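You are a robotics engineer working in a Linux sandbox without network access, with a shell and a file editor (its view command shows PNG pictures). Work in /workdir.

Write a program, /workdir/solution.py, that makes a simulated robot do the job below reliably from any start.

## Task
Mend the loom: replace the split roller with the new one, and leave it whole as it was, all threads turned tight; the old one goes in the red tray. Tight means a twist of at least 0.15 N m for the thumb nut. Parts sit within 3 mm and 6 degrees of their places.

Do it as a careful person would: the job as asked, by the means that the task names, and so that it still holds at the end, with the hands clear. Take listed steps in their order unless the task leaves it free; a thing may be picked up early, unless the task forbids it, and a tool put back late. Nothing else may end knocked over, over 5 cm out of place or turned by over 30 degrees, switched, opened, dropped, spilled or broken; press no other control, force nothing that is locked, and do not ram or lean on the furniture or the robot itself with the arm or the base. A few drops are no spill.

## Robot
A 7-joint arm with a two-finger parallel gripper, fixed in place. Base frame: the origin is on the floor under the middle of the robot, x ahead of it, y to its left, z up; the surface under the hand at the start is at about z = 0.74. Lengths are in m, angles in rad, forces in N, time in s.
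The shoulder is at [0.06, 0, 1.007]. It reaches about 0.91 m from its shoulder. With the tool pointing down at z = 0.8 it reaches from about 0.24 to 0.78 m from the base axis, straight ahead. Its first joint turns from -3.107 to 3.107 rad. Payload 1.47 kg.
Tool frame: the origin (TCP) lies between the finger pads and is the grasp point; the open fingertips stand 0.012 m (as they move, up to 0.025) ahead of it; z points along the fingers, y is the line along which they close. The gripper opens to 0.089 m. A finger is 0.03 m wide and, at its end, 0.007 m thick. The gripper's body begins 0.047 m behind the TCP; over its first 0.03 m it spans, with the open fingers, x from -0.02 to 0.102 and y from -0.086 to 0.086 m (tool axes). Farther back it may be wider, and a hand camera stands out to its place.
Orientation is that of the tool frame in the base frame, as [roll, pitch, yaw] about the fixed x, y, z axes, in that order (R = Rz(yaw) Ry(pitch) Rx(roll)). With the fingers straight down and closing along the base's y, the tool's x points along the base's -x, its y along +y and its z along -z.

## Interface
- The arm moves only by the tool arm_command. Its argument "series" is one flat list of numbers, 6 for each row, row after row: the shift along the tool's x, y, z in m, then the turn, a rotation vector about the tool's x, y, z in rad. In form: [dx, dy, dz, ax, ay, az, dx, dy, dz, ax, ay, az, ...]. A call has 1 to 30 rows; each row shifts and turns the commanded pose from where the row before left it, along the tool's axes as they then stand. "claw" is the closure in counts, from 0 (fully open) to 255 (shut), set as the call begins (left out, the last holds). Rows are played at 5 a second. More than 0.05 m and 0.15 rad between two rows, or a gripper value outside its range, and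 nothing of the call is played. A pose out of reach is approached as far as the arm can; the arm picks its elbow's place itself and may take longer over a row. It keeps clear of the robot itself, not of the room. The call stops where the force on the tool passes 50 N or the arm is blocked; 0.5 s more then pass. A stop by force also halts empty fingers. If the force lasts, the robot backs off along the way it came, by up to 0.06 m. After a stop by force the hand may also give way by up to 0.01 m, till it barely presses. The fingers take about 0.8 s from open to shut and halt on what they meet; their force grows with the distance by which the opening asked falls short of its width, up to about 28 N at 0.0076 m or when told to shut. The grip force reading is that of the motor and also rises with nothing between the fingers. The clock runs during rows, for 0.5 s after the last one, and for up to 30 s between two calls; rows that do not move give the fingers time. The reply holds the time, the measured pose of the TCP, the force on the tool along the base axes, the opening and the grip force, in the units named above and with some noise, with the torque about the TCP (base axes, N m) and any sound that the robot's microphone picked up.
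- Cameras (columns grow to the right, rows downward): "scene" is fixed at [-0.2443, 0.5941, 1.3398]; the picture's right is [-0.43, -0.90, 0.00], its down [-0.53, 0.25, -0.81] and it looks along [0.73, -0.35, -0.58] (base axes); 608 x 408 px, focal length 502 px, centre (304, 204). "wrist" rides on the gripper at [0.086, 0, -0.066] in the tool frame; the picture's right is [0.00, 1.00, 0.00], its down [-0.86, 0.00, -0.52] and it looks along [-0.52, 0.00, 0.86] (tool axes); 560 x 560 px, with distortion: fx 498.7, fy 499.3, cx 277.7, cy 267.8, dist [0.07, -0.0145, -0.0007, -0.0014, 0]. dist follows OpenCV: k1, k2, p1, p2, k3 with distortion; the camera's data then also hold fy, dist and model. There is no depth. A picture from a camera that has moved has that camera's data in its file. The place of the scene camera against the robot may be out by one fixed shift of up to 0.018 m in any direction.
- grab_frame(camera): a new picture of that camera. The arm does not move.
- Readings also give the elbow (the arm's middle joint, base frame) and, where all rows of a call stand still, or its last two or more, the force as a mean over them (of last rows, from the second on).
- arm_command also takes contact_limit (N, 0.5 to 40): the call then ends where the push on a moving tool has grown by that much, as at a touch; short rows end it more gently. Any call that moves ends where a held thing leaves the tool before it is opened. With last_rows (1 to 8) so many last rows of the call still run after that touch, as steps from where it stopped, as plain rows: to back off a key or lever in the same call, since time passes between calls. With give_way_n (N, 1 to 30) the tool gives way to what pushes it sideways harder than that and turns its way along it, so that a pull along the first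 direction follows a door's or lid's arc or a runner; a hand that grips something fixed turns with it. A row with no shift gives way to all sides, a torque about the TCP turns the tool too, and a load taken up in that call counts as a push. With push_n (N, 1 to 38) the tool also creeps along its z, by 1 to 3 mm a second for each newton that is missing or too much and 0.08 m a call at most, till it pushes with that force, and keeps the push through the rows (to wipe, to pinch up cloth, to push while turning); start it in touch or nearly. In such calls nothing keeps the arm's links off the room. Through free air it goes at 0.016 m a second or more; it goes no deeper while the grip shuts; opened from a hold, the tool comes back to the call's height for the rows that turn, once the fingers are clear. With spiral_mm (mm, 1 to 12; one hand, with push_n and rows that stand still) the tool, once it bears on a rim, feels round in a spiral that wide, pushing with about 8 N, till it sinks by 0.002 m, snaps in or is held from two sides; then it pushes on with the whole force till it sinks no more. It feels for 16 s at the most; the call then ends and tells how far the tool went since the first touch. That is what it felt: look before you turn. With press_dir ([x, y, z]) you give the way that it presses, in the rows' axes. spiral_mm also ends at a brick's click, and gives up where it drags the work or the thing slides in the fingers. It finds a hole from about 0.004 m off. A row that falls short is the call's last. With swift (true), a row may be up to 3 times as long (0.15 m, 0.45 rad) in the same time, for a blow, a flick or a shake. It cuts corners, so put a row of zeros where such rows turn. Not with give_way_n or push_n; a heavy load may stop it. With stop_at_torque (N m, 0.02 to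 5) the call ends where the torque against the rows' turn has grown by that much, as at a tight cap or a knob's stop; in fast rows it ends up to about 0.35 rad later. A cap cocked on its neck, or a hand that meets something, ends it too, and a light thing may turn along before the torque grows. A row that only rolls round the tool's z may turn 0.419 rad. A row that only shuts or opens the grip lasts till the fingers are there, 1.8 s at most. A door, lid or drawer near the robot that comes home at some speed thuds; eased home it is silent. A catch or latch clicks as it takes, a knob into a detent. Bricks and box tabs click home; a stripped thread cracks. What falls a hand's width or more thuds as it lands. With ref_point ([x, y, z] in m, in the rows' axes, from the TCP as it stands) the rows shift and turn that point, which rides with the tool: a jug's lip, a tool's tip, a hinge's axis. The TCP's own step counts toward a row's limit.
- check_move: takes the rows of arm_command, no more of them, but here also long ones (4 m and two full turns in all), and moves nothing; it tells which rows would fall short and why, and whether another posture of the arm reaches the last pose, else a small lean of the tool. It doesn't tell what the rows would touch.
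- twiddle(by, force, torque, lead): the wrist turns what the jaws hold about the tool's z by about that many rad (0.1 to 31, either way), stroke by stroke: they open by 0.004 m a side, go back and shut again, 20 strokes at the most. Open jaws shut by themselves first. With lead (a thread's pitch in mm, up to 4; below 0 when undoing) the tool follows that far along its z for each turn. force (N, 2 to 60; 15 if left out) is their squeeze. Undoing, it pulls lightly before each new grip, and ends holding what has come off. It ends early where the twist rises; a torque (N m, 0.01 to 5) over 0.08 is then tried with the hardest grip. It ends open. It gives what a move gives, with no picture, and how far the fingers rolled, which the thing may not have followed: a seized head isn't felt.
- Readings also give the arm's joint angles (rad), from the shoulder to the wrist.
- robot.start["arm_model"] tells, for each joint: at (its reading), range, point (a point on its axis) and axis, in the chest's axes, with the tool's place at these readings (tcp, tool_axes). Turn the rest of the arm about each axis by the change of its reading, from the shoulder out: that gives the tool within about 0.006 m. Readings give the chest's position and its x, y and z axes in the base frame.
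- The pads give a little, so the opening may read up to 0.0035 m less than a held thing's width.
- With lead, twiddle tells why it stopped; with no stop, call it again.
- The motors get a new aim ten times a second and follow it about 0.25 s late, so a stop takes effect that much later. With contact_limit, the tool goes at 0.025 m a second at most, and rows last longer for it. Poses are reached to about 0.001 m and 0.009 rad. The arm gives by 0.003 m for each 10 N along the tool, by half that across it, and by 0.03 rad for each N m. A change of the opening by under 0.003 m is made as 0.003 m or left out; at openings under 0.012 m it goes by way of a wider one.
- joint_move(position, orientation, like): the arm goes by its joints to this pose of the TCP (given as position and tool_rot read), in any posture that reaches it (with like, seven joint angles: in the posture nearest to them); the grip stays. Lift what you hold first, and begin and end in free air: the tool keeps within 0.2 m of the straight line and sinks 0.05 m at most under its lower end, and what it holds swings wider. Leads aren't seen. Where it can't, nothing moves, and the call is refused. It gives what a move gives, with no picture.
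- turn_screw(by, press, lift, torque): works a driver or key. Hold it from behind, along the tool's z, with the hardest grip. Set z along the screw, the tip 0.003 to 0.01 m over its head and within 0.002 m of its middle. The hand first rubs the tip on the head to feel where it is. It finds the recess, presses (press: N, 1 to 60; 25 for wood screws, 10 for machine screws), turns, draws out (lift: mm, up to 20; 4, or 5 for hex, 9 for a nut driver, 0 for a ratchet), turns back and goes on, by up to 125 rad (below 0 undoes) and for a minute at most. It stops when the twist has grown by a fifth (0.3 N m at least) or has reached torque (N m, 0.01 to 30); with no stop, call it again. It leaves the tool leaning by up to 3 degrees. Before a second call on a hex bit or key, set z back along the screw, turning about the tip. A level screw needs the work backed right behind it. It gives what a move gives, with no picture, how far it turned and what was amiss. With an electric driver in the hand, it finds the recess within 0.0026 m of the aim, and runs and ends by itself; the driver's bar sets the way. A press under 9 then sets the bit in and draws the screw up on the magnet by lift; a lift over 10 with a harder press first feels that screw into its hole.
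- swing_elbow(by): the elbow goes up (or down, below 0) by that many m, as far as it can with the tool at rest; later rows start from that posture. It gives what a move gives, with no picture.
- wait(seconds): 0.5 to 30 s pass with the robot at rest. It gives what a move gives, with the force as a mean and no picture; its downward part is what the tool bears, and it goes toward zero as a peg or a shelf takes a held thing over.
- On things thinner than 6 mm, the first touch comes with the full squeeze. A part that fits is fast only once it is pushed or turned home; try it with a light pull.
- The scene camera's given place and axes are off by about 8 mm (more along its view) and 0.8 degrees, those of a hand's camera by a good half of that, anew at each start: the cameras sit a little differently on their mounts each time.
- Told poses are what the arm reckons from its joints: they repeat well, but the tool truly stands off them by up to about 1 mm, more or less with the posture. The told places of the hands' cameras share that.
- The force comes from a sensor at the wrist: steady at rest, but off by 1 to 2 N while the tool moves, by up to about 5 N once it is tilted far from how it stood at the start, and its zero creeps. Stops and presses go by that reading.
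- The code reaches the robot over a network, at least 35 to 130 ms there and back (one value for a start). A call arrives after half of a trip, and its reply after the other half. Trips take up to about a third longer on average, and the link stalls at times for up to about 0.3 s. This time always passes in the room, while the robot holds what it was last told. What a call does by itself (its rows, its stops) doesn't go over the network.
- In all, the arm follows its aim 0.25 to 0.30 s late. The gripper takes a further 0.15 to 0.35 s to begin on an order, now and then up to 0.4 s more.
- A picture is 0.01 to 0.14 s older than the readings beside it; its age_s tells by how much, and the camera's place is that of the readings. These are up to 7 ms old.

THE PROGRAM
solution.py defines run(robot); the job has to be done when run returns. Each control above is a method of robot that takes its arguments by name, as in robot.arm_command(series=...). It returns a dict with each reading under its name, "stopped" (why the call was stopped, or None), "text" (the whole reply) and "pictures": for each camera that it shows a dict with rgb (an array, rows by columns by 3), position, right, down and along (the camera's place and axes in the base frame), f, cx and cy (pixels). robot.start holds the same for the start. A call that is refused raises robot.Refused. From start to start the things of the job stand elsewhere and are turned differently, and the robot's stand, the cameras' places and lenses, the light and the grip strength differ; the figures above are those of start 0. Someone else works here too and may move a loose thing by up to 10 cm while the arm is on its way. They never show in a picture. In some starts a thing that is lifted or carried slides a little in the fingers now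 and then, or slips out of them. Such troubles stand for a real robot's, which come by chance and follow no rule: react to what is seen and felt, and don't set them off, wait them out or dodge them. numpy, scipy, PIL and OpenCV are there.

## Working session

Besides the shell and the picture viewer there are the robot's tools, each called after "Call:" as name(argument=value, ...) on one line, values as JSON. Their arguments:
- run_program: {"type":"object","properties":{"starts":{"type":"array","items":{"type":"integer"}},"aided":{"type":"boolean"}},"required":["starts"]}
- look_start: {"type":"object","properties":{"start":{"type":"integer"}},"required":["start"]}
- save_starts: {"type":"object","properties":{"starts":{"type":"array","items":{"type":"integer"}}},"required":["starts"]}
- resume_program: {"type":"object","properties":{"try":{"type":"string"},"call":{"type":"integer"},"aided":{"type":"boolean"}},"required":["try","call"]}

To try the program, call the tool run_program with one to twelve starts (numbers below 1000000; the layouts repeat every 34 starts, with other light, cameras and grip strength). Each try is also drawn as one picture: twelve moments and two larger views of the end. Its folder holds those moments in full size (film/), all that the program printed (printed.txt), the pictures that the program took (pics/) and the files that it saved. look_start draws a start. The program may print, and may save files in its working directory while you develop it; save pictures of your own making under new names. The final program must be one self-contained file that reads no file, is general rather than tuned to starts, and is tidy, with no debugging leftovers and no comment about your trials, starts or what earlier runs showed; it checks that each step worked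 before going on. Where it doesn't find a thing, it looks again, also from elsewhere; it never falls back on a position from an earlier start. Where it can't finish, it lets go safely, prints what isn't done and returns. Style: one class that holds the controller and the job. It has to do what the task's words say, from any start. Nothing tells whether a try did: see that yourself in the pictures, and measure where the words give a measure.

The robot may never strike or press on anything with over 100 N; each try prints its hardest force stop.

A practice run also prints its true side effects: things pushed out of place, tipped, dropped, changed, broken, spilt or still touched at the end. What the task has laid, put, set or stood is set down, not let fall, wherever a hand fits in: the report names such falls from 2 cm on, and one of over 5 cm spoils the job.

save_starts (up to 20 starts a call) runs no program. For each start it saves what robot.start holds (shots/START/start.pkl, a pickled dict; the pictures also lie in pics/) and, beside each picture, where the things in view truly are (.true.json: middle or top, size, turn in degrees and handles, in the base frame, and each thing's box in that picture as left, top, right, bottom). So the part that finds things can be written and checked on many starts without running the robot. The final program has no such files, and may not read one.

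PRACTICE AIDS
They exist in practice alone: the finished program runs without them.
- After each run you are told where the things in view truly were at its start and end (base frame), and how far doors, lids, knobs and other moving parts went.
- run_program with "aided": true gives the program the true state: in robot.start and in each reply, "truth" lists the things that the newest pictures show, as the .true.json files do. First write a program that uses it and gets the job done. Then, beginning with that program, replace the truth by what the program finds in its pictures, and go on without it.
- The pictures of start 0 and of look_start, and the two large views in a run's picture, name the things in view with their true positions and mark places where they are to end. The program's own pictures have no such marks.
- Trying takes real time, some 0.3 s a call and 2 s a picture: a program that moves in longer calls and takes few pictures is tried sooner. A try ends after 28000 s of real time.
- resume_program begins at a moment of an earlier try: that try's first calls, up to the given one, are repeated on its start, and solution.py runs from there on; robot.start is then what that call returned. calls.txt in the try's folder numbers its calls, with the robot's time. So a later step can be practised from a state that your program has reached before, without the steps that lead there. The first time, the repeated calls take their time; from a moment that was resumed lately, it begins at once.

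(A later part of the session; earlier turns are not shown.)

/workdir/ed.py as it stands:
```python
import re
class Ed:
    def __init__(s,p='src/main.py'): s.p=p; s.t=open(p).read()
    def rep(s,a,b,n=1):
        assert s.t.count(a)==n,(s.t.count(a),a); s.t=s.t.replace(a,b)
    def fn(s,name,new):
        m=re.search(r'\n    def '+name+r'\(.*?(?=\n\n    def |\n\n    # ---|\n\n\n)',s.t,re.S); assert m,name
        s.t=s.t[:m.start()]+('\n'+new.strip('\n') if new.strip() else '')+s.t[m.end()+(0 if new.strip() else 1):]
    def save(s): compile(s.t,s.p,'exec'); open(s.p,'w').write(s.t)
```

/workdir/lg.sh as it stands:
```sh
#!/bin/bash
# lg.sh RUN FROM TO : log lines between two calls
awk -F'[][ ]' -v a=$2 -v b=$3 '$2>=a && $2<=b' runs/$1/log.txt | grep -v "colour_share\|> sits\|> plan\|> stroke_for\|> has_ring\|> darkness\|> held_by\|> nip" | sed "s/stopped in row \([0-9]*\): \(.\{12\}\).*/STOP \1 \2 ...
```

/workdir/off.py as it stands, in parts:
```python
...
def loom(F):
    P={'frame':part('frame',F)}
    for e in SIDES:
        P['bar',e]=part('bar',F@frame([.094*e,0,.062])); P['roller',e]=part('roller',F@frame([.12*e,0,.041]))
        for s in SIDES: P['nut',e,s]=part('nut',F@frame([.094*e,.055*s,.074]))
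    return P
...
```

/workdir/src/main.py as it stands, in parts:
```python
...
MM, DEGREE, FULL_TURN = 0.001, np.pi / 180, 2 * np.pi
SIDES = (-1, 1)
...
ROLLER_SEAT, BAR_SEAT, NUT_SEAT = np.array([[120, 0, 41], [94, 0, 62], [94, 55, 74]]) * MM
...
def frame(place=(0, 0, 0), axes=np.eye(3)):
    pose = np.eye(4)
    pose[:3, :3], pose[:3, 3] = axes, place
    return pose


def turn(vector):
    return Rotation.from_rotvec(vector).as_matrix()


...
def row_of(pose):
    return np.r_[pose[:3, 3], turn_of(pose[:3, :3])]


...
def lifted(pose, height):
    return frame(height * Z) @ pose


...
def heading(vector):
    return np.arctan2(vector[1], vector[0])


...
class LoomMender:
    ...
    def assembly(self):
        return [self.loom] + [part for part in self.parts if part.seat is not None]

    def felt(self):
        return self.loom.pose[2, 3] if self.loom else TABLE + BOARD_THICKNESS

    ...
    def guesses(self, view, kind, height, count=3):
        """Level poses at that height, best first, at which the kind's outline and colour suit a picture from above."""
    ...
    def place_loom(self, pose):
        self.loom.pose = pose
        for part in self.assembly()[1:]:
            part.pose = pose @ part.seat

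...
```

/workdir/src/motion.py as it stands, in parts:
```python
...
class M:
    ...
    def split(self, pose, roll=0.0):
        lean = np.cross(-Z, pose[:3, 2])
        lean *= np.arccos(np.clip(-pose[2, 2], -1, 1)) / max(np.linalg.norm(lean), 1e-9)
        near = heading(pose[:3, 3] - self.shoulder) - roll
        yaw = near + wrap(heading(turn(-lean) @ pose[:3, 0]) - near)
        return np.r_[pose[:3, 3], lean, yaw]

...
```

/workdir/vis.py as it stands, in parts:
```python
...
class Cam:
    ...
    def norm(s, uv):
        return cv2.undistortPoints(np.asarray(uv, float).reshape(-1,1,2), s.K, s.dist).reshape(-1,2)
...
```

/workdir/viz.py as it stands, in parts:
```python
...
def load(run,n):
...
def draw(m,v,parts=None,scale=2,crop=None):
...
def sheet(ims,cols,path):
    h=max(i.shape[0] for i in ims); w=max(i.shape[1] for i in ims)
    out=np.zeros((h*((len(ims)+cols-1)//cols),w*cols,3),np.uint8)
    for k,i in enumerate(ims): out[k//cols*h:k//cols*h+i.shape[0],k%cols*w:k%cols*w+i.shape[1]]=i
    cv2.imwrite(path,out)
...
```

Call:
run_program(starts=[124,125,126,127,128,129,130,131], aided=true)

```text
start 124: the program ran to its end; ended at 1593 s after 711 calls; force stops 0; side effects: none; picture: runs/033_start124/film.png
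truly, at the start (base frame, m): roller middle [0.435, 0.534, 0.793], turned 45.0 degrees; spring bar middle [0.453, 0.515, 0.823], turned -45.0 degrees; roller middle [0.281, 0.657, 0.766], turned -79.0 degrees; spring bar middle [0.586, 0.383, 0.823], turned -45.0 degrees; thumb nut middle [0.414, 0.477, 0.834], turned -45.0 degrees; thumb nut middle [0.492, 0.554, 0.834], turned -45.0 degrees; thumb nut middle [0.547, 0.344, 0.834], turned -45.0 degrees; thumb nut middle [0.625, 0.421, 0.834], turned -45.0 degrees; split roller middle [0.604, 0.364, 0.793], turned 45.0 degrees; scrap tray top [0.714, 0.247, 0.756], turned -45.0 degrees
truly, at the end (base frame, m): roller middle [0.432, 0.535, 0.793], turned 45.0 degrees; spring bar middle [0.45, 0.516, 0.823], turned -45.0 degrees; roller middle [0.6, 0.363, 0.793], turned -135.0 degrees; spring bar middle [0.582, 0.383, 0.823], turned -45.0 degrees; thumb nut middle [0.411, 0.478, 0.834], turned -66.0 degrees; thumb nut middle [0.489, 0.555, 0.834], turned -66.0 degrees; thumb nut middle [0.543, 0.344, 0.834], turned -131.0 degrees; thumb nut middle [0.621, 0.421, 0.834], turned 60.0 degrees; split roller middle [0.712, 0.249, 0.77], turned 45.0 degrees; scrap tray top [0.714, 0.248, 0.756], turned -45.0 degrees; loom frame middle [0.516, 0.45, 0.793], turned -45.0 degrees; green project board middle [0.509, 0.411, 0.748], turned -45.0 degrees; red tray middle [0.714, 0.248, 0.763], turned -45.0 degrees; leaflet middle [0.822, 0.565, 0.873], turned -57.0 degrees
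Trying again: the thumb nut slipped out of the fingers.
Trying again: the thumb nut slipped out of the fingers.
Trying again: the fingers met something on their way to the thumb nut.
Trying again: the spring bar slipped out of the fingers.
Trying again: the split roller slipped out of the fingers.
Trying again: the new roller slipped out of the fingers.
Trying again: the spring bar slipped out of the fingers.
The loom is mended.

start 125: the program ran to its end; ended at 956 s after 473 calls; force stops 0; side effects: loom roller split was dropped, not set down; picture: runs/033_start125/film.png
truly, at the start (base frame, m): roller middle [0.364, 0.534, 0.793], turned 45.0 degrees; spring bar middle [0.383, 0.515, 0.823], turned -45.0 degrees; roller middle [0.33, 0.695, 0.766], turned -114.0 degrees; spring bar middle [0.515, 0.383, 0.823], turned -45.0 degrees; thumb nut middle [0.344, 0.477, 0.834], turned -45.0 degrees; thumb nut middle [0.421, 0.554, 0.834], turned -45.0 degrees; thumb nut middle [0.477, 0.344, 0.834], turned -45.0 degrees; thumb nut middle [0.554, 0.421, 0.834], turned -45.0 degrees; split roller middle [0.534, 0.364, 0.793], turned 45.0 degrees; scrap tray top [0.643, 0.247, 0.756], turned -45.0 degrees; loom frame middle [0.449, 0.449, 0.793], turned -45.0 degrees; green project board middle [0.438, 0.41, 0.748], turned -45.0 degrees; red tray middle [0.643, 0.247, 0.763], turned -45.0 degrees
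truly, at the end (base frame, m): roller middle [0.366, 0.533, 0.793], turned 45.0 degrees; spring bar middle [0.385, 0.515, 0.823], turned -45.0 degrees; roller middle [0.537, 0.364, 0.793], turned -135.0 degrees; spring bar middle [0.519, 0.383, 0.823], turned -45.0 degrees; thumb nut middle [0.346, 0.476, 0.834], turned -67.0 degrees; thumb nut middle [0.424, 0.554, 0.834], turned -68.0 degrees; thumb nut middle [0.48, 0.344, 0.834], turned -65.0 degrees; thumb nut middle [0.557, 0.422, 0.834], turned -64.0 degrees; split roller middle [0.645, 0.248, 0.77], turned 45.0 degrees; scrap tray top [0.644, 0.248, 0.756], turned -45.0 degrees; loom frame middle [0.452, 0.449, 0.793], turned -45.0 degrees; green project board middle [0.439, 0.41, 0.748], turned -45.0 degrees; leaflet middle [0.711, 0.523, 0.873], turned -45.0 degrees; red tray middle [0.644, 0.248, 0.763], turned -45.0 degrees
Trying again: the spring bar slipped out of the fingers.
Trying again: the split roller slipped out of the fingers.
Trying again: the new roller slipped out of the fingers.
Trying again: the spring bar slipped out of the fingers.
The loom is mended.

start 126: the program ran to its end; ended at 5346 s after 1611 calls; force stops 0; side effects: none; picture: runs/033_start126/film.png
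truly, at the start (base frame, m): roller middle [0.399, 0.499, 0.793], turned 45.0 degrees; spring bar middle [0.418, 0.48, 0.823], turned -45.0 degrees; roller middle [0.338, 0.664, 0.766], turned -118.0 degrees; spring bar middle [0.551, 0.347, 0.823], turned -45.0 degrees; thumb nut middle [0.379, 0.441, 0.834], turned -45.0 degrees; thumb nut middle [0.457, 0.519, 0.834], turned -45.0 degrees; thumb nut middle [0.512, 0.308, 0.834], turned -45.0 degrees; thumb nut middle [0.59, 0.386, 0.834], turned -45.0 degrees; split roller middle [0.569, 0.329, 0.793], turned 45.0 degrees; scrap tray top [0.679, 0.212, 0.756], turned -45.0 degrees; loom frame middle [0.484, 0.414, 0.793], turned -45.0 degrees; green project board middle [0.474, 0.375, 0.748], turned -45.0 degrees
truly, at the end (base frame, m): roller middle [0.398, 0.499, 0.793], turned 45.0 degrees; spring bar middle [0.417, 0.481, 0.823], turned -45.0 degrees; roller middle [0.338, 0.664, 0.766], turned -118.0 degrees; spring bar middle [0.484, 0.413, 0.779], turned 136.0 degrees; thumb nut middle [0.378, 0.442, 0.834], turned -45.0 degrees; thumb nut middle [0.456, 0.519, 0.834], turned -45.0 degrees; thumb nut middle [0.458, 0.248, 0.76], turned -7.0 degrees; thumb nut middle [0.501, 0.206, 0.76], turned 54.0 degrees; split roller middle [0.567, 0.329, 0.793], turned 45.0 degrees; scrap tray top [0.679, 0.212, 0.756], turned -45.0 degrees; loom frame middle [0.483, 0.414, 0.793], turned -45.0 degrees; green project board middle [0.474, 0.375, 0.748], turned -45.0 degrees; red tray middle [0.679, 0.212, 0.763], turned -45.0 degrees; leaflet middle [0.782, 0.565, 0.873], turned -49.0 degrees
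Trying again: the spring bar slipped out of the fingers.
Trying again: the spring bar does not stay upright.
Trying again: the spring bar does not stay upright.
Trying again: the spring bar does not stay upright.
Trying again: the spring bar does not stay upright.
Trying again: the spring bar slipped out of the fingers.
Trying again: the spring bar slipped out of the fingers.
Trying again: the spring bar does not stay upright.
Trying again: the spring bar does not stay upright.
Trying again: the spring bar slipped out of the fingers.
Stopped: the spring bar slipped out of the fingers. Not done: take off the spring bar; lay the split roller in the tray; put in the new roller; put back the spring bar; screw on the far thumb nut; screw on the near thumb nut; tighten the near thumb nut at the other end; tighten the far thumb nut at the other end; check the result.

start 127: the program ran to its end; ended at 918 s after 470 calls; force stops 0; side effects: none; picture: runs/033_start127/film.png
truly, at the start (base frame, m): roller middle [0.364, 0.463, 0.793], turned 45.0 degrees; spring bar middle [0.383, 0.445, 0.823], turned -45.0 degrees; roller middle [0.552, 0.557, 0.754], turned -43.0 degrees; spring bar middle [0.515, 0.312, 0.823], turned -45.0 degrees; thumb nut middle [0.344, 0.406, 0.834], turned -45.0 degrees; thumb nut middle [0.421, 0.484, 0.834], turned -45.0 degrees; thumb nut middle [0.477, 0.273, 0.834], turned -45.0 degrees; thumb nut middle [0.554, 0.351, 0.834], turned -45.0 degrees; split roller middle [0.534, 0.293, 0.793], turned 45.0 degrees; scrap tray top [0.643, 0.177, 0.756], turned -45.0 degrees; loom frame middle [0.449, 0.378, 0.793], turned -45.0 degrees; green project board middle [0.438, 0.339, 0.748], turned -45.0 degrees
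truly, at the end (base frame, m): roller middle [0.363, 0.465, 0.793], turned 45.0 degrees; spring bar middle [0.382, 0.447, 0.823], turned -45.0 degrees; roller middle [0.533, 0.296, 0.793], turned -135.0 degrees; spring bar middle [0.514, 0.314, 0.823], turned -45.0 degrees; thumb nut middle [0.343, 0.408, 0.834], turned -68.0 degrees; thumb nut middle [0.421, 0.486, 0.834], turned -67.0 degrees; thumb nut middle [0.476, 0.275, 0.834], turned 150.0 degrees; thumb nut middle [0.554, 0.353, 0.834], turned 171.0 degrees; split roller middle [0.643, 0.178, 0.77], turned 45.0 degrees; scrap tray top [0.643, 0.177, 0.756], turned -45.0 degrees; loom frame middle [0.449, 0.38, 0.793], turned -45.0 degrees; green project board middle [0.438, 0.34, 0.748], turned -45.0 degrees; red tray middle [0.643, 0.177, 0.763], turned -45.0 degrees; leaflet middle [0.704, 0.556, 0.873], turned -48.0 degrees
Trying again: the spring bar slipped out of the fingers.
Trying again: the split roller slipped out of the fingers.
Trying again: the new roller slipped out of the fingers.
Trying again: the spring bar slipped out of the fingers.
The loom is mended.

start 128: the program ran to its end; ended at 978 s after 487 calls; force stops 0; side effects: none; picture: runs/033_start128/film.png
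truly, at the start (base frame, m): roller middle [0.364, 0.534, 0.793], turned 45.0 degrees; spring bar middle [0.383, 0.515, 0.823], turned -45.0 degrees; roller middle [0.303, 0.689, 0.766], turned 54.0 degrees; spring bar middle [0.515, 0.383, 0.823], turned -45.0 degrees; thumb nut middle [0.344, 0.477, 0.834], turned -45.0 degrees; thumb nut middle [0.421, 0.554, 0.834], turned -45.0 degrees; thumb nut middle [0.477, 0.344, 0.834], turned -45.0 degrees; thumb nut middle [0.554, 0.421, 0.834], turned -45.0 degrees; split roller middle [0.534, 0.364, 0.793], turned 45.0 degrees; scrap tray top [0.643, 0.247, 0.756], turned -45.0 degrees; loom frame middle [0.449, 0.449, 0.793], turned -45.0 degrees; green project board middle [0.438, 0.41, 0.748], turned -45.0 degrees
truly, at the end (base frame, m): roller middle [0.365, 0.534, 0.793], turned 45.0 degrees; spring bar middle [0.384, 0.516, 0.823], turned -45.0 degrees; roller middle [0.537, 0.367, 0.793], turned 45.0 degrees; spring bar middle [0.518, 0.385, 0.823], turned -45.0 degrees; thumb nut middle [0.345, 0.477, 0.834], turned -69.0 degrees; thumb nut middle [0.423, 0.555, 0.834], turned -66.0 degrees; thumb nut middle [0.479, 0.345, 0.834], turned 158.0 degrees; thumb nut middle [0.556, 0.423, 0.834], turned -33.0 degrees; split roller middle [0.644, 0.249, 0.77], turned 45.0 degrees; scrap tray top [0.644, 0.248, 0.756], turned -45.0 degrees; loom frame middle [0.451, 0.45, 0.793], turned -45.0 degrees; green project board middle [0.439, 0.41, 0.748], turned -45.0 degrees; red tray middle [0.644, 0.248, 0.763], turned -45.0 degrees; leaflet middle [0.758, 0.584, 0.873], turned -52.0 degrees
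Trying again: the spring bar slipped out of the fingers.
Trying again: the split roller slipped out of the fingers.
Trying again: the new roller slipped out of the fingers.
Trying again: the spring bar slipped out of the fingers.
The loom is mended.

start 129: the program ran to its end; ended at 1088 s after 523 calls; force stops 0; side effects: none; picture: runs/033_start129/film.png
truly, at the start (base frame, m): roller middle [0.293, 0.534, 0.793], turned 45.0 degrees; spring bar middle [0.312, 0.515, 0.823], turned -45.0 degrees; roller middle [0.2, 0.667, 0.766], turned -32.0 degrees; spring bar middle [0.445, 0.383, 0.823], turned -45.0 degrees; thumb nut middle [0.273, 0.477, 0.834], turned -45.0 degrees; thumb nut middle [0.351, 0.554, 0.834], turned -45.0 degrees; thumb nut middle [0.406, 0.344, 0.834], turned -45.0 degrees; thumb nut middle [0.484, 0.421, 0.834], turned -45.0 degrees; split roller middle [0.463, 0.364, 0.793], turned 45.0 degrees; scrap tray top [0.573, 0.247, 0.756], turned -45.0 degrees; loom frame middle [0.378, 0.449, 0.793], turned -45.0 degrees; green project board middle [0.368, 0.41, 0.748], turned -45.0 degrees; red tray middle [0.573, 0.247, 0.763], turned -45.0 degrees; leaflet middle [0.579, 0.655, 0.873], turned -55.0 degrees
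truly, at the end (base frame, m): roller middle [0.297, 0.532, 0.793], turned 45.0 degrees; spring bar middle [0.315, 0.513, 0.823], turned -45.0 degrees; roller middle [0.466, 0.362, 0.793], turned -135.0 degrees; spring bar middle [0.447, 0.379, 0.817], turned 134.0 degrees; thumb nut middle [0.276, 0.474, 0.834], turned -65.0 degrees; thumb nut middle [0.354, 0.552, 0.834], turned -66.0 degrees; thumb nut middle [0.408, 0.341, 0.834], turned -105.0 degrees; thumb nut middle [0.486, 0.418, 0.834], turned 163.0 degrees; split roller middle [0.573, 0.246, 0.77], turned 45.0 degrees; scrap tray top [0.573, 0.247, 0.756], turned -45.0 degrees; loom frame middle [0.381, 0.446, 0.793], turned -45.0 degrees; green project board middle [0.368, 0.41, 0.748], turned -45.0 degrees; red tray middle [0.573, 0.247, 0.763], turned -45.0 degrees; leaflet middle [0.579, 0.655, 0.873], turned -55.0 degrees
Trying again: the thumb nut slipped out of the fingers.
Trying again: the spring bar slipped out of the fingers.
Trying again: the split roller slipped out of the fingers.
Trying again: the new roller slipped out of the fingers.
Trying again: the spring bar slipped out of the fingers.
The loom is mended.

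start 130: the program ran to its end; ended at 1024 s after 492 calls; force stops 0; side effects: none; picture: runs/033_start130/film.png
truly, at the start (base frame, m): roller middle [0.293, 0.534, 0.793], turned 45.0 degrees; spring bar middle [0.312, 0.516, 0.823], turned -45.0 degrees; roller middle [0.13, 0.525, 0.766], turned -6.0 degrees; spring bar middle [0.445, 0.383, 0.823], turned -45.0 degrees; thumb nut middle [0.273, 0.477, 0.834], turned -45.0 degrees; thumb nut middle [0.351, 0.554, 0.834], turned -45.0 degrees; thumb nut middle [0.406, 0.344, 0.834], turned -45.0 degrees; thumb nut middle [0.484, 0.421, 0.834], turned -45.0 degrees; split roller middle [0.463, 0.364, 0.793], turned 45.0 degrees; scrap tray top [0.573, 0.247, 0.756], turned -45.0 degrees; loom frame middle [0.378, 0.449, 0.793], turned -45.0 degrees; green project board middle [0.368, 0.41, 0.748], turned -45.0 degrees; red tray middle [0.573, 0.247, 0.763], turned -45.0 degrees
truly, at the end (base frame, m): roller middle [0.297, 0.53, 0.793], turned 45.0 degrees; spring bar middle [0.315, 0.512, 0.823], turned -45.0 degrees; roller middle [0.466, 0.36, 0.793], turned -136.0 degrees; spring bar middle [0.449, 0.378, 0.823], turned -45.0 degrees; thumb nut middle [0.276, 0.473, 0.834], turned -67.0 degrees; thumb nut middle [0.355, 0.551, 0.834], turned -67.0 degrees; thumb nut middle [0.408, 0.339, 0.834], turned 164.0 degrees; thumb nut middle [0.487, 0.417, 0.834], turned 164.0 degrees; split roller middle [0.554, 0.265, 0.77], turned 44.0 degrees; scrap tray top [0.573, 0.247, 0.756], turned -45.0 degrees; loom frame middle [0.382, 0.445, 0.793], turned -45.0 degrees; green project board middle [0.368, 0.41, 0.748], turned -45.0 degrees; red tray middle [0.573, 0.247, 0.763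], turned -45.0 degrees; leaflet middle [0.621, 0.61, 0.873], turned -48.0 degrees
Trying again: the spring bar slipped out of the fingers.
Trying again: the split roller slipped out of the fingers.
Trying again: the new roller slipped out of the fingers.
Trying again: the spring bar slipped out of the fingers.
The loom is mended.

start 131: the program ran to its end; ended at 841 s after 343 calls; force stops 0; side effects: none; picture: runs/033_start131/film.png
truly, at the start (base frame, m): roller middle [0.505, 0.463, 0.793], turned 45.0 degrees; spring bar middle [0.524, 0.445, 0.823], turned -45.0 degrees; roller middle [0.345, 0.577, 0.766], turned 61.0 degrees; spring bar middle [0.657, 0.312, 0.823], turned -45.0 degrees; thumb nut middle [0.485, 0.406, 0.834], turned -45.0 degrees; thumb nut middle [0.563, 0.484, 0.834], turned -45.0 degrees; thumb nut middle [0.618, 0.273, 0.834], turned -45.0 degrees; thumb nut middle [0.696, 0.351, 0.834], turned -45.0 degrees; split roller middle [0.675, 0.294, 0.793], turned 45.0 degrees; scrap tray top [0.785, 0.177, 0.756], turned -45.0 degrees; green project board middle [0.58, 0.339, 0.748], turned -45.0 degrees
truly, at the end (base frame, m): roller middle [0.505, 0.463, 0.793], turned 45.0 degrees; spring bar middle [0.524, 0.445, 0.823], turned -45.0 degrees; roller middle [0.345, 0.577, 0.766], turned 61.0 degrees; spring bar middle [0.657, 0.312, 0.823], turned -45.0 degrees; thumb nut middle [0.485, 0.406, 0.834], turned -45.0 degrees; thumb nut middle [0.563, 0.484, 0.834], turned -45.0 degrees; thumb nut middle [0.618, 0.273, 0.834], turned -45.0 degrees; thumb nut middle [0.696, 0.351, 0.834], turned -45.0 degrees; split roller middle [0.675, 0.294, 0.793], turned 45.0 degrees; scrap tray top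 [0.785, 0.177, 0.756], turned -45.0 degrees; loom frame middle [0.59, 0.378, 0.793], turned -45.0 degrees; green project board middle [0.58, 0.339, 0.748], turned -45.0 degrees
Trying again: the loom is not to be found.
Trying again: the loom is not to be found.
Trying again: the loom is not to be found.
Trying again: the loom is not to be found.
Trying again: the loom is not to be found.
Trying again: the loom is not to be found.
Trying again: the loom is not to be found.
Trying again: the loom is not to be found.
Trying again: the loom is not to be found.
Trying again: the loom is not to be found.
Stopped: the loom is not to be found. Not done: find the loom and its parts; mend the loom.
```

```bash
cd /workdir && ./lg.sh 033_start131 0 22 200 | head -60; cat viz.py
```

```text
[0 0s] STEP 1 survey
[0 0s] > survey
[1 1s] . 1 [ 371. 124.9 1079.4] F [-0.01, 0.03, -0.05] T 0.0 w 0.0888 q7 -2.419 
[2 6s] . 23 {'claw': 0} [ 729.5 182.2 1070.6] F [-0.1, -0.1, -0.4] T 0.0 w 0.0888 q7 -0.976 
[3 6s] snap 1
[4 9s] . 10 {'claw': 0} [ 573.4 337.7 1070.7] F [-0.27, 0.0, -0.47] T 0.03 w 0.0888 q7 -0.466 Q[ 1.4 0.1 -0.9 1.8 0.4 0.7 -0.5] 
[5 9s] snap 2
[6 11s] . 10 {'claw': 0} [ 403.8 507. 1070.6] F [-0.35, 0.11, -0.3] T -0.01 w 0.0888 q7 0.23 
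[7 11s] snap 3
[7 11s] fit [2] bar 1 0.41 moved [ 0.8 -0. 0. 0. 0. 5.8] err [-2.7 6.9 0. ]
[7 11s] fit [2] frame 9 0.29 moved [ 0.6 3.5 2.6 0. 0. -7.9] err [1.1 9.8 3.1]
[7 11s] fit [2] frame 9 0.34 moved [ 4.7 -1. 14.5 0. 0. -17. ] err [-132.8 136. 15. ]
[7 11s] fit [2] bar 1 0.37 moved [ 0.6 -0.8 0. 0. 0. 0.7] err [12. -0.8 0. ]
[7 11s] fit [2] frame 9 0.29 moved [-2.2 -1.5 7.9 0. 0. -0.1] err [ 142.9 -132.7 8.4]
[7 11s] fit [2] frame 9 0.3 moved [ 0.1 -0.7 0.8 0. 0. 4.6] err [12. -0.9 1.3]
[7 11s] > find_loom
[8 17s] . 11 {'claw': 0} [ 540.8 315.3 1011.1] F [0.18, -0.16, -0.34] T -0.01 w 0.0888 q7 0.017 Q[ 1.5 -0. -1. 2.1 -0. 0.5 0. ] 
[9 17s] snap 4
[9 17s] fit [4] bar 1 0.33 moved [ -2.4 -2.4 0. 0. 0. -18.1] err [ 8.6 -4.9 0. ]
[9 17s] fit [4] frame 9 0.25 moved [ -0.2 -2.5 2.4 0. 0. -17.8] err [ 142.5 -136.8 2.9]
[9 17s] fit [4] frame 9 0.24 moved [-0.4 -0.7 2.2 0. 0. -4. ] err [ 6.2 -7. 2.7]
[9 17s] fit [4] bar 1 0.37 moved [ -0.4 -1.8 0. 0. 0. -10.6] err [-4.2 8.4 0. ]
[9 17s] fit [4] frame 9 0.23 moved [-1.7 -0.9 0.4 0. 0. -3.8] err [-6.3 8.8 0.9]
[9 17s] fit [4] frame 9 0.25 moved [ 0.5 -0.4 1.7 0. 0. -3. ] err [-135.9 141.9 2.2]
[10 22s] . 10 {'claw': 0} [ 729.7 182.2 1070.9] F [0.05, -0.19, -0.17] T -0.01 w 0.0888 q7 -0.976 
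[11 22s] snap 5
[11 22s] fit [5] bar 1 0.31 moved [ 2. -1.1 0. 0. 0. 4.5] err [ 41.4 -36.1 0. ]
[11 22s] fit [5] frame 9 0.18 moved [-0.3 -0.6 -0.9 0. 0. 0.5] err [ 174.6 -168.5 -0.4]
[11 22s] fit [5] frame 9 0.19 moved [ 1.5 -0.3 6.5 0. 0. 13.5] err [ 42.5 -37.2 7. ]
[11 22s] fit [5] bar 1 0.31 moved [0.2 1.3 0. 0. 0. 5.4] err [ 25.9 -22.4 0. ]
[11 22s] fit [5] frame 9 0.19 moved [ 0.5 -0.3 0.4 0. 0. 0.2] err [ 156.3 -158.5 0.9]
[11 22s] fit [5] frame 9 0.23 moved [-4.6 -0.7 1.2 0. 0. 3.9] err [ 26.1 -16. 1.7]
[12 28s] . 10 {'claw': 0} [ 573.3 337.4 1071.5] F [0.08, -0.08, -0.38] T 0.02 w 0.0888 q7 -0.461 Q[ 1.4 0.1 -0.9 1.8 0.4 0.7 -0.5] 
[13 28s] snap 6
[13 28s] fit [6] bar 1 0.39 moved [ 0.2 -0.7 0. 0. 0. 4.3] err [ 1.1 11. 0. ]
[13 28s] fit [6] frame 9 0.29 moved [ 0.1 -1.7 1.8 0. 0. -7.6] err [ 0.7 10.5 2.3]
[13 28s] fit [6] frame 9 0.34 moved [ 3.9 -3.8 12. 0. 0. 11.1] err [-131.5 138.7 12.5]
[13 28s] fit [6] bar 1 0.37 moved [-1. -1.2 0. 0. 0. -4.5] err [11.8 -0.6 0. ]
[13 28s] fit [6] frame 9 0.28 moved [-0.4 -0.7 2. 0. 0. -2.6] err [ 144.2 -133.5 2.5]
[13 28s] fit [6] frame 9 0.3 moved [ 0.3 -1.2 1.1 0. 0. 9.8] err [11.9 -0.9 1.6]
[14 33s] . 10 {'claw': 0} [ 403.6 507.1 1071.3] F [-0.18, 0.04, -0.38] T 0.0 w 0.0888 q7 0.234 
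[15 33s] snap 7
[15 33s] fit [7] bar 1 0.36 moved [-1. 0.3 0. 0. 0. 0.9] err [-19.8 22.8 0. ]
[15 33s] fit [7] frame 9 0.24 moved [ 0.9 0. -3. 0. 0. -2.4] err [-18.6 22.8 -2.5]
[15 33s] fit [7] frame 9 0.18 moved [ 0.8 0.3 -1.3 0. 0. -2. ] err [-151.5 155.9 -0.8]
[15 33s] fit [7] bar 1 0.29 moved [-2.2 0.2 0. 0. 0. 0.2] err [-33.9 38.6 0. ]
[15 33s] fit [7] frame 9 0.17 moved [ 0.5 -0.4 -2. 0. 0. -0.5] err [-33.3 38.5 -1.5]
[15 33s] fit [7] frame 9 0.13 moved [ 1.8 0. 4.8 0. 0. -3.7] err [-165. 170.8 5.3]
[16 38s] . 9 {'claw': 0} [ 248.8 606.3 1071.1] F [-0.25, 0.06, -0.26] T 0.0 w 0.0888 q7 0.606 
[17 38s] snap 8
[17 38s] fit [8] bar 1 0.11 moved [-0.6 0.9 0. 0. 0. -3.2] err [-286.7 365.2 0. ]
[17 38s] fit [8] frame 9 0.06 moved [ 2.2 3.4 5.1 0. 0. -5.3] err None
[17 38s] fit [8] frame 9 0.06 moved [-1.1 3.6 -2.7 0. 0. 2.6] err None
[17 38s] fit [8] bar 1 0.14 moved [-0.4 -1.2 0. 0. 0. -2.8] err [-330.3 321.9 0. ]
[17 38s] fit [8] frame 9 0.07 moved [ 0.8 -1.7 2.1 0. 0. -9.9] err None
[17 38s] fit [8] frame 9 0.09 moved [-3.8 -0.3 -9.2 0. 0. 1. ] err None
[18 44s] . 11 {'claw': 0} [ 488.2 620.4 1071. ] F [0.17, 0.07, -0.05] T -0.01 w 0.0888 q7 0.056 
[19 44s] snap 9
[19 44s] fit [9] bar 1 0.31 moved [ -2.6 2. 0. 0. 0. -11.4] err [-16.3 26. 0. ]
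[19 44s] fit [9] frame 9 0.22 moved [ 0.6 -5.9 -1.6 0. 0. 4.9] err [-20.4 21.2 -1.1]
import sys,pickle,importlib.util,cv2,numpy as np
from types import SimpleNamespace as NS
spec=importlib.util.spec_from_file_location('main','src/main.py'); M=importlib.util.module_from_spec(spec); spec.loader.exec_module(M)
np.set_printoptions(suppress=True,precision=2,linewidth=200)
def load(run,n):
    d=pickle.load(open(f'runs/{run}/v{n:03d}.pkl','rb'))
    m=object.__new__(M.LoomMender); m.mount=d['mount']; m.camera_error=d['error']; m.parts=[NS(**p) for p in d['parts']]
    g=lambda k:next((p for p in m.parts if p.name==k),None)
    m.board,m.loom,m.tray,m.new,m.old=g('board'),g('loom'),g('tray'),g('new roller'),g('split roller')
    m.in_hand=d['in_hand']; m.held=m.parts[d['held'][0]] if d['held'] else None
    m.reading={'grip_width':d['opening']}
    lens=dict(d['lens']); lens['rgb']=cv2.imdecode(lens['rgb'],1)[...,::-1].copy()
    v=m.view_of(lens); v.truth=d['truth']; v.raw=lens['rgb']
    return m,v
def draw(m,v,parts=None,scale=2,crop=None):
    im=cv2.resize(v.raw[...,::-1].copy(),None,fx=scale,fy=scale,interpolation=cv2.INTER_CUBIC)
    parts=[p for p in (m.parts if parts is None else parts) if p.pose is not None]
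    if parts:
        pts,ways=m.edges(v,parts)
        if len(pts):
            _,_,q=m.matches(v,pts,ways,1.2,0)
            for p,k in zip(m.project(v,pts),q):
                cv2.circle(im,tuple(np.rint((p+.5)*scale-.5).astype(int)),1,(0,255,0) if k>.4 else (255,0,255),-1)
    if crop: im=im[crop[1]*scale:crop[3]*scale,crop[0]*scale:crop[2]*scale]
    return im
def sheet(ims,cols,path):
    h=max(i.shape[0] for i in ims); w=max(i.shape[1] for i in ims)
    out=np.zeros((h*((len(ims)+cols-1)//cols),w*cols,3),np.uint8)
    for k,i in enumerate(ims): out[k//cols*h:k//cols*h+i.shape[0],k%cols*w:k%cols*w+i.shape[1]]=i
    cv2.imwrite(path,out)
if __name__=='__main__':
    ims=[]
    for a in sys.argv[2:]:
        m,v=load(sys.argv[1],int(a)); ims.append(draw(m,v,scale=1))
    sheet(ims,min(3,len(ims)),'o.png')
```

```bash
cd /workdir && python - <<'E'
from viz import *
ims=[]
for run,n in (('033_start131',1),('033_start131',2),('033_start130',2)):
    m,v=load(run,n); ims.append(v.raw[...,::-1])
sheet(ims,3,'o.png')
E
```

```text
(no output)
```

View /workdir/o.png

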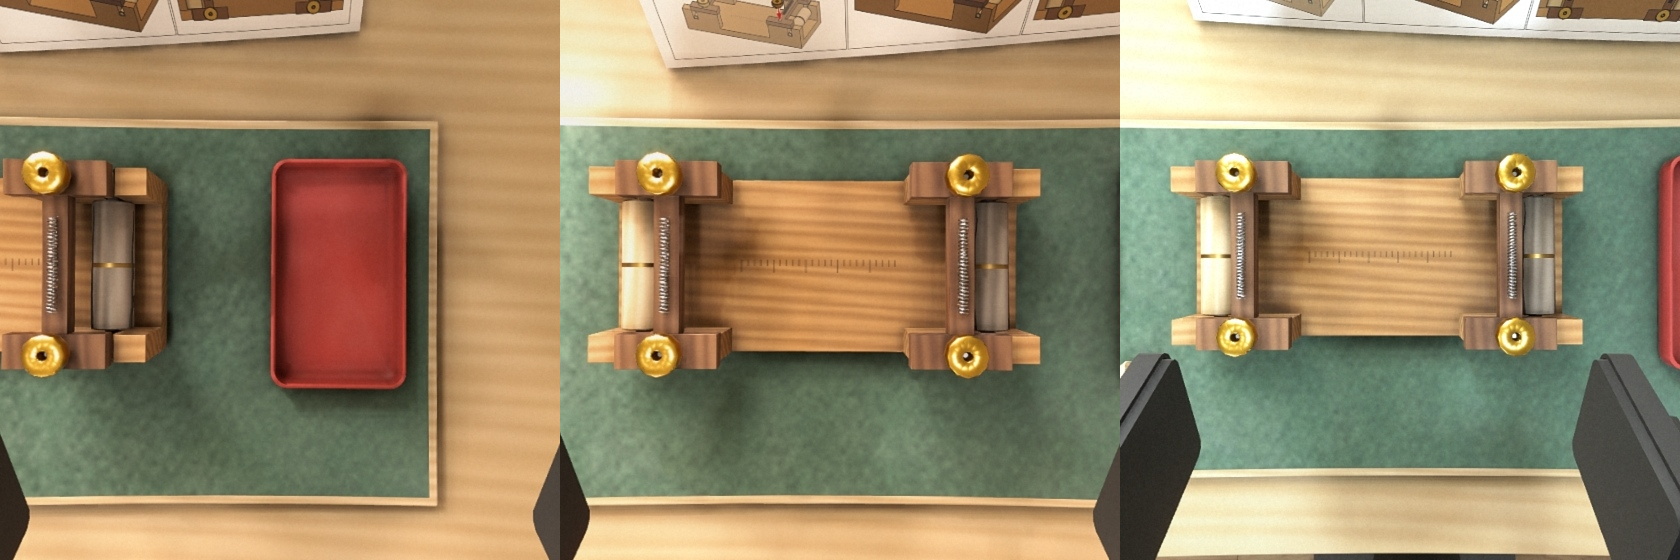

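```bash
cd /workdir && cat > tidy4.py <<'E'
from ed import Ed
e=Ed()
e.fn('recognise_loom','''
    def recognise_loom(self, view, yaw):
        """Places the loom, pointing roughly along yaw, by a pair of thumb nuts that shows in the picture."""
        before, parts = self.loom.pose, self.assembly()
        height, found = self.felt() + NUT_SEAT[2], [(0.0, before)]
        for part in parts:
            part.pose = None
        nuts = [pose[:3, 3] for pose in self.guesses(view, "nut", height, count=6)]
        for (first, second), end in product(permutations(nuts, 2), SIDES):
            across = second - first
            if abs(np.linalg.norm(across) - 2 * NUT_SEAT[1]) < 10 * MM and np.sin(heading(across) - yaw) > 0:
                pair = frame((first + second) / 2, turn((heading(across) - np.pi / 2) * Z))
                self.place_loom(pair @ frame(-NUT_SEAT * [end, 0, 1]))
                found.append((self.fit([view], parts, [5 * MM, 5 * MM, 10 * MM, 0, 0, 0.03], 10), self.loom.pose))
        support, pose = max(found, key=by_score)
        self.place_loom(lifted(pose, before[2, 3] - pose[2, 3]) if support > 0.42 else before)
        return support > 0.42
''')
e.rep('from itertools import product','from itertools import permutations, product')
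e.save()
E
python tidy4.py && cat > t10.py <<'E'
import glob,os,sys,time
from viz import *
from multiprocessing import Pool
seen={}
for r in sorted(glob.glob('runs/0[1-9]*')):
    if os.path.exists(r+'/v003.pkl') and os.path.exists(r+'/log.txt') and 'STEP 1 survey' in open(r+'/log.txt').read(200): seen[r.split('start')[1]]=r[5:]
def one(run):
    out=[]
    for n in (2,1,3):
        m,v=load(run,n); fits=[]
        f=m.fit
        def fit(*a,**k):
            r=f(*a,**k); fits.append(round(r,2)); return r
        m.fit=fit
        ok=m.recognise_loom(v,M.heading(m.board.pose[:3,0]))
        T=[t for t in load(run,2)[1].truth if t['name']=='loom frame']
        err=np.linalg.norm(m.loom.pose[:2,3]-T[0]['centre'][:2])*1000 if T else -1
        out.append((ok,sorted(fits)[::-1],round(err,1)))
    return run,out
if __name__=='__main__':
    res=Pool(2).map(one,list(seen.values()))
    print(len(res))
    for k in range(3):
        best=np.array([max(o[k][1]+[0]) for _,o in res]); err=np.array([o[k][2] for _,o in res])
        print('view',k,'ok',sum(o[k][0] for _,o in res),'support pct',np.percentile(best,[0,5,50,100]),'err',np.percentile(err,[50,95,100]))
    for run,o in res:
        if not all(x[0] and x[2]<8 for x in o) or '131' in run: print(run,o)
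    print('wrong-end supports max',max(o[0][1][-1] for _,o in res if o[0][1]), max(o[0][1][2] for _,o in res if len(o[0][1])>2))
E
OMP_NUM_THREADS=1 timeout 560 python t10.py 2>&1 | sed 's/np.float64//g; s/np.True_/T/g; s/np.False_/F/g' | cut -c1-220
```

```text
59
view 0 ok 57 support pct [0.31 0.58 0.63 0.69] err [ 4.    9.13 45.2 ]
view 1 ok 52 support pct [0.   0.   0.62 0.67] err [ 4.8  37.95 46.8 ]
view 2 ok 53 support pct [0.   0.   0.62 0.69] err [ 4.1  21.72 44.4 ]
023_start6 [(T, [(0.57), (0.57), (0.38), (0.36)], (7.0)), (T, [(0.57), (0.28)], (7.7)), (False, [], (23.7))]
021_start1 [(T, [(0.68), (0.68), (0.44), (0.44)], (0.7)), (T, [(0.66), (0.28)], (1.1)), (False, [], (29.6))]
021_start29 [(T, [(0.65), (0.65), (0.43), (0.4)], (10.3)), (T, [(0.62), (0.27), (0.2), (0.18), (0.15), (0.15)], (10.9)), (T, [(0.66), (0.27)], (9.6))]
023_start7 [(T, [(0.62), (0.46), (0.39), (0.32)], (1.9)), (False, [], (32.9)), (T, [(0.63), (0.2)], (2.4))]
025_start16 [(F, [(0.36), (0.36), (0.35), (0.31)], (45.2)), (T, [(0.62), (0.24)], (3.7)), (T, [(0.6), (0.2)], (3.6))]
025_start3 [(T, [(0.66), (0.66), (0.44), (0.39)], (7.8)), (T, [(0.63), (0.28)], (8.0)), (T, [(0.63), (0.26)], (7.5))]
025_start5 [(T, [(0.63), (0.63), (0.42), (0.39)], (8.3)), (T, [(0.61), (0.29)], (7.7)), (T, [(0.61), (0.26)], (9.3))]
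029_start24 [(T, [(0.65), (0.65), (0.44), (0.43)], (5.1)), (T, [(0.6), (0.28)], (5.8)), (False, [], (17.9))]
029_start31 [(T, [(0.64), (0.64), (0.43), (0.4)], (7.9)), (T, [(0.61), (0.25)], (9.6)), (T, [(0.62), (0.24)], (5.5))]
029_start32 [(T, [(0.61), (0.61), (0.41), (0.39)], (7.5)), (T, [(0.61), (0.26), (0.19), (0.19), (0.14), (0.14)], (6.2)), (T, [(0.61), (0.24)], (9.0))]
029_start33 [(T, [(0.67), (0.67), (0.44), (0.42)], (3.7)), (False, [], (46.8)), (T, [(0.63), (0.27)], (3.5))]
030_start108 [(T, [(0.67), (0.67), (0.47), (0.42)], (4.9)), (False, [], (40.2)), (T, [(0.64), (0.28)], (4.3))]
030_start111 [(T, [(0.61), (0.61), (0.41), (0.4)], (7.1)), (False, [], (28.8)), (T, [(0.6), (0.25)], (6.3))]
031_start115 [(T, [(0.62), (0.62), (0.44), (0.39)], (9.0)), (T, [(0.64), (0.27)], (9.5)), (T, [(0.64), (0.26)], (8.6))]
031_start120 [(T, [(0.59), (0.59), (0.42), (0.36)], (2.5)), (T, [(0.57), (0.27)], (2.1)), (False, [], (21.5))]
033_start126 [(T, [(0.63), (0.63), (0.43), (0.41)], (5.5)), (T, [(0.59), (0.26)], (5.2)), (False, [], (2.9))]
033_start127 [(T, [(0.66), (0.66), (0.45), (0.41)], (3.1)), (F, [(0.19), (0.16)], (37.7)), (T, [(0.61), (0.24)], (1.9))]
033_start129 [(T, [(0.64), (0.61), (0.44), (0.34)], (0.5)), (False, [], (30.7)), (T, [(0.65), (0.26)], (0.1))]
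033_start131 [(F, [(0.31), (0.27)], (44.4)), (F, [(0.42), (0.2)], (44.4)), (F, [(0.38), (0.18)], (44.4))]
wrong-end supports max 0.46 0.49
```

```bash
cd /workdir && cat > t11.py <<'E'
from viz import *
ims=[]
for run in ('033_start131','025_start16'):
    m,v=load(run,2)
    T=[t for t in v.truth if t['name']=='loom frame'][0]
    print(run,v.lens['f'],v.lens['cx'],v.lens['cy'],v.lens['dist'],v.lens.get('age_s'),v.told[:3,3],T['centre'])
    parts=m.assembly(); keep=[p.pose for p in parts]
    for p in parts: p.pose=None
    print([ (p[:3,3]*1000).round(1) for p in m.guesses(v,'nut',0.826,count=6)])
    print([t['centre'] for t in v.truth if t['name']=='thumb nut'])
    m.place_loom(M.frame(np.r_[T['centre'][:2],0.752],M.turn(np.radians(T['yaw'])*M.Z)))
    ims.append(draw(m,v,parts,scale=2,crop=(0,110,560,420)))
    print(m.fit([v],parts,[.005,.005,.01,0,0,.03],22), m.loom.pose[:3,3])
    ims.append(draw(m,v,parts,scale=2,crop=(0,110,560,420)))
sheet(ims,2,'o.png')
E
python t11.py
```

```text
033_start131 498.7 277.7 267.8 [ 0.07 -0.01 -0.   -0.    0.  ] 0.048 [0.6  0.37 1.17] [0.59, 0.378, 0.793]
[array([476.9, 410.7, 826. ]), array([622.4, 265.2, 826. ]), array([707.9, 350.7, 826. ]), array([562.4, 493.2, 826. ])]
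[[0.485, 0.406, 0.834], [0.563, 0.484, 0.834], [0.618, 0.273, 0.834], [0.696, 0.351, 0.834]]
0.3006847290178275 [0.6  0.38 0.75]
025_start16 498.7 277.7 267.8 [ 0.07 -0.01 -0.   -0.    0.  ] 0.029 [0.4  0.36 1.17] [0.378, 0.378, 0.793]
[array([263.7, 407.3, 826. ]), array([404.7, 270.8, 826. ]), array([484.2, 353.3, 826. ]), array([344.7, 489.8, 826. ])]
[[0.273, 0.406, 0.834], [0.351, 0.484, 0.834], [0.406, 0.273, 0.834], [0.484, 0.351, 0.834]]
0.3804789181873123 [0.38 0.38 0.76]
```

```bash
cd /workdir && python - <<'E'
import glob,os,pickle,numpy as np
from viz import M
seen={}
for r in sorted(glob.glob('runs/0[1-9]*')):
    if os.path.exists(r+'/state2.pkl') and 'STEP 1 survey' in open(r+'/log.txt').read(200): seen[r.split('start')[1]]=r
E=[];F=[]
for k,r in seen.items():
    st=pickle.load(open(r+'/state2.pkl','rb'))[2]; e=M.row_of(st['camera_error'])*1000; E.append(e)
    F.append(pickle.load(open(r+'/v002.pkl','rb'))['lens']['f'])
E=np.array(E); print(len(E),'sd',E.std(0).round(1),'max',abs(E).max(0).round(1)); print(np.sort(E[:,2]).round(0)); print(sorted(set(F)))
E
./lg.sh 025_start16 0 16 170
```

```text
58 sd [3.1 2.5 4.8 5.  5.  4.6] max [ 6.8  6.3 12.5 11.8 13.1 11.8]
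[-7. -7. -6. -6. -5. -5. -5. -5. -5. -5. -4. -4. -4. -3. -3. -3. -3. -2. -2. -2. -2. -2. -2. -1. -1.  0.  0.  1.  1.  1.  1.  2.  2.  2.  2.  3.  3.  3.  3.  4.  4.  4.  4.  4.  5.  5.  5.  5.  5.
  6.  6.  6.  7.  8.  9. 10. 11. 12.]
[498.7]
[0 0s] STEP 1 survey
[0 0s] > survey
[1 1s] . 1 [ 378.7 376.7 1070.4] F [-0.08, 0.03, 0.01] T 0.0 w 0.0887 q7 -2.272 
[2 6s] . 23 {'claw': 0} [ 524.8 178.1 1069.7] F [0.18, -0.02, -0.2] T 0.01 w 0.0887 q7 -0.67 
[3 6s] snap 1
[4 9s] . 10 {'claw': 0} [ 368.7 334.1 1070.2] F [0.1, 0.24, -0.19] T 0.03 w 0.0887 q7 -0.101 
[5 9s] snap 2
[6 12s] . 10 {'claw': 0} [ 199. 502.9 1071.3] F [0.01, 0.13, -0.35] T 0.01 w 0.0887 q7 0.606 
[7 12s] snap 3
[7 12s] fit [2] bar 1 0.44 moved [ 0.3 -2.5 0. 0. 0. 14.5] err [-4.7 4.8 0. ]
[7 12s] fit [2] frame 9 0.36 moved [ 0.6 -1. 1.8 0. 0. -0.6] err [-3.6 5.2 2.3]
[7 12s] fit [2] frame 9 0.36 moved [ 1. -1.6 2.8 0. 0. 8.2] err [-138.5 135.5 3.3]
[7 12s] fit [2] bar 1 0.44 moved [ 0. -1.3 0. 0. 0. 13.5] err [1.1 1.8 0. ]
[7 12s] fit [2] frame 9 0.31 moved [-0.3 -1.1 0.8 0. 0. -8. ] err [ 134.5 -130.4 1.3]
[7 12s] fit [2] frame 9 0.37 moved [-0. -0. 1.1 0. 0. -3.5] err [0.7 1.3 1.6]
[7 12s] > find_loom
[8 17s] . 11 {'claw': 0} [ 341.2 304.4 1010.6] F [0.22, -0.11, 0.09] T -0.01 w 0.0887 q7 -0.143 
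[9 17s] snap 4
[9 17s] fit [4] bar 1 0.34 moved [-0.7 -0.9 0. 0. 0. -7.5] err [2.7 3.1 0. ]
[9 17s] fit [4] frame 9 0.28 moved [-0.3 0.2 1.4 0. 0. 6. ] err [ 135.6 -129.5 1.9]
[9 17s] fit [4] frame 9 0.33 moved [-0.3 -2.7 2.8 0. 0. 10.2] err [1.6 2.4 3.3]
[9 17s] fit [4] bar 1 0.4 moved [1.6 1. 0. 0. 0. 9.1] err [-6.7 3.8 0. ]
[9 17s] fit [4] frame 9 0.32 moved [ 1.1 -0.8 2.7 0. 0. 0.1] err [-5.5 3.6 3.2]
[9 17s] fit [4] frame 9 0.32 moved [ 2.4 -0.2 5.7 0. 0. -4.8] err [-138.3 134.9 6.2]
[10 23s] . 10 {'claw': 0} [ 525.4 178.3 1069.7] F [0.18, 0.02, 0.02] T 0.0 w 0.0887 q7 -0.648 
[11 23s] snap 5
[11 23s] fit [5] bar 1 0.29 moved [-1.1 -1.5 0. 0. 0. 28.4] err [ 42. -41.4 0. ]
[11 23s] fit [5] frame 9 0.17 moved [ 0.1 0. -0.1 0. 0. -0.5] err [ 177.4 -172. 0.4]
[11 23s] fit [5] frame 9 0.18 moved [-0.4 -0.2 -1.8 0. 0. 6. ] err [ 40.3 -42.7 -1.3]
[11 23s] fit [5] bar 1 0.41 moved [-1.1 -2.2 0. 0. 0. -3.8] err [ 6.5 -6.4 0. ]
[11 23s] fit [5] frame 9 0.2 moved [ 1.9 -0.5 4.2 0. 0. 5.7] err [ 140.7 -140.8 4.7]
[11 23s] fit [5] frame 9 0.28 moved [ 3.7 -0.8 9.9 0. 0. -7.3] err [ 9.3 -8.8 10.4]
[12 28s] . 10 {'claw': 0} [ 369.1 334.4 1070.2] F [-0.01, 0.11, -0.34] T 0.02 w 0.0887 q7 -0.056 
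[13 28s] snap 6
[13 28s] fit [6] bar 1 0.44 moved [ 0.1 -2.4 0. 0. 0. 17.4] err [-4.3 4.8 0. ]
[13 28s] fit [6] frame 9 0.35 moved [ 0.1 -1.1 0.9 0. 0. -5.4] err [-3.4 5.6 1.4]
[13 28s] fit [6] frame 9 0.36 moved [ 0.6 -1.1 1.8 0. 0. 6. ] err [-138.3 135.9 2.3]
[13 28s] fit [6] bar 1 0.43 moved [-0.2 -1.2 0. 0. 0. 14.6] err [1.5 1.7 0. ]
[13 28s] fit [6] frame 9 0.31 moved [-0.2 -0.8 1. 0. 0. -4.5] err [ 135.2 -130.2 1.5]
[13 28s] fit [6] frame 9 0.37 moved [-0.1 -0. 1.3 0. 0. -4.7] err [1. 1.3 1.8]
[14 33s] . 10 {'claw': 0} [ 198.9 503.5 1070.2] F [-0.03, 0.24, -0.04] T 0.0 w 0.0887 q7 0.639 
[15 33s] snap 7
[15 33s] fit [7] bar 1 0.41 moved [ -2.8 -2.1 0. 0. 0. -10.4] err [2.6 0.9 0. ]
[15 33s] fit [7] frame 9 0.63 moved [-4.4 -0.2 11.2 0. 0. 21.3] err [-0.8 3.8 11.7]
[15 33s] fit [7] frame 9 0.21 moved [ 0.7 0.2 -3. 0. 0. 1.7] err [-128.6 134.8 -2.5]
[15 33s] fit [7] bar 1 0.31 moved [ 1.3 -1.1 0. 0. 0. -27.3] err [-11.6 15.1 0. ]
[15 33s] fit [7] frame 9 0.26 moved [-1.9 -2.8 6.3 0. 0. -7.9] err [-12.8 16.6 6.8]
[15 33s] fit [7] frame 9 0.17 moved [ 0.3 -3.2 -1.3 0. 0. -3.3] err [-147.7 144.3 -0.8]
[15 33s] = darkness -0.26043606
[15 33s] = darkness 0.20749378
[16 40s] . 18 {'claw': 0} [424.6 335.1 936. ] F [0.2, 0.3, -0.2] T 0.01 w 0.0887 q7 -1.59 
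```

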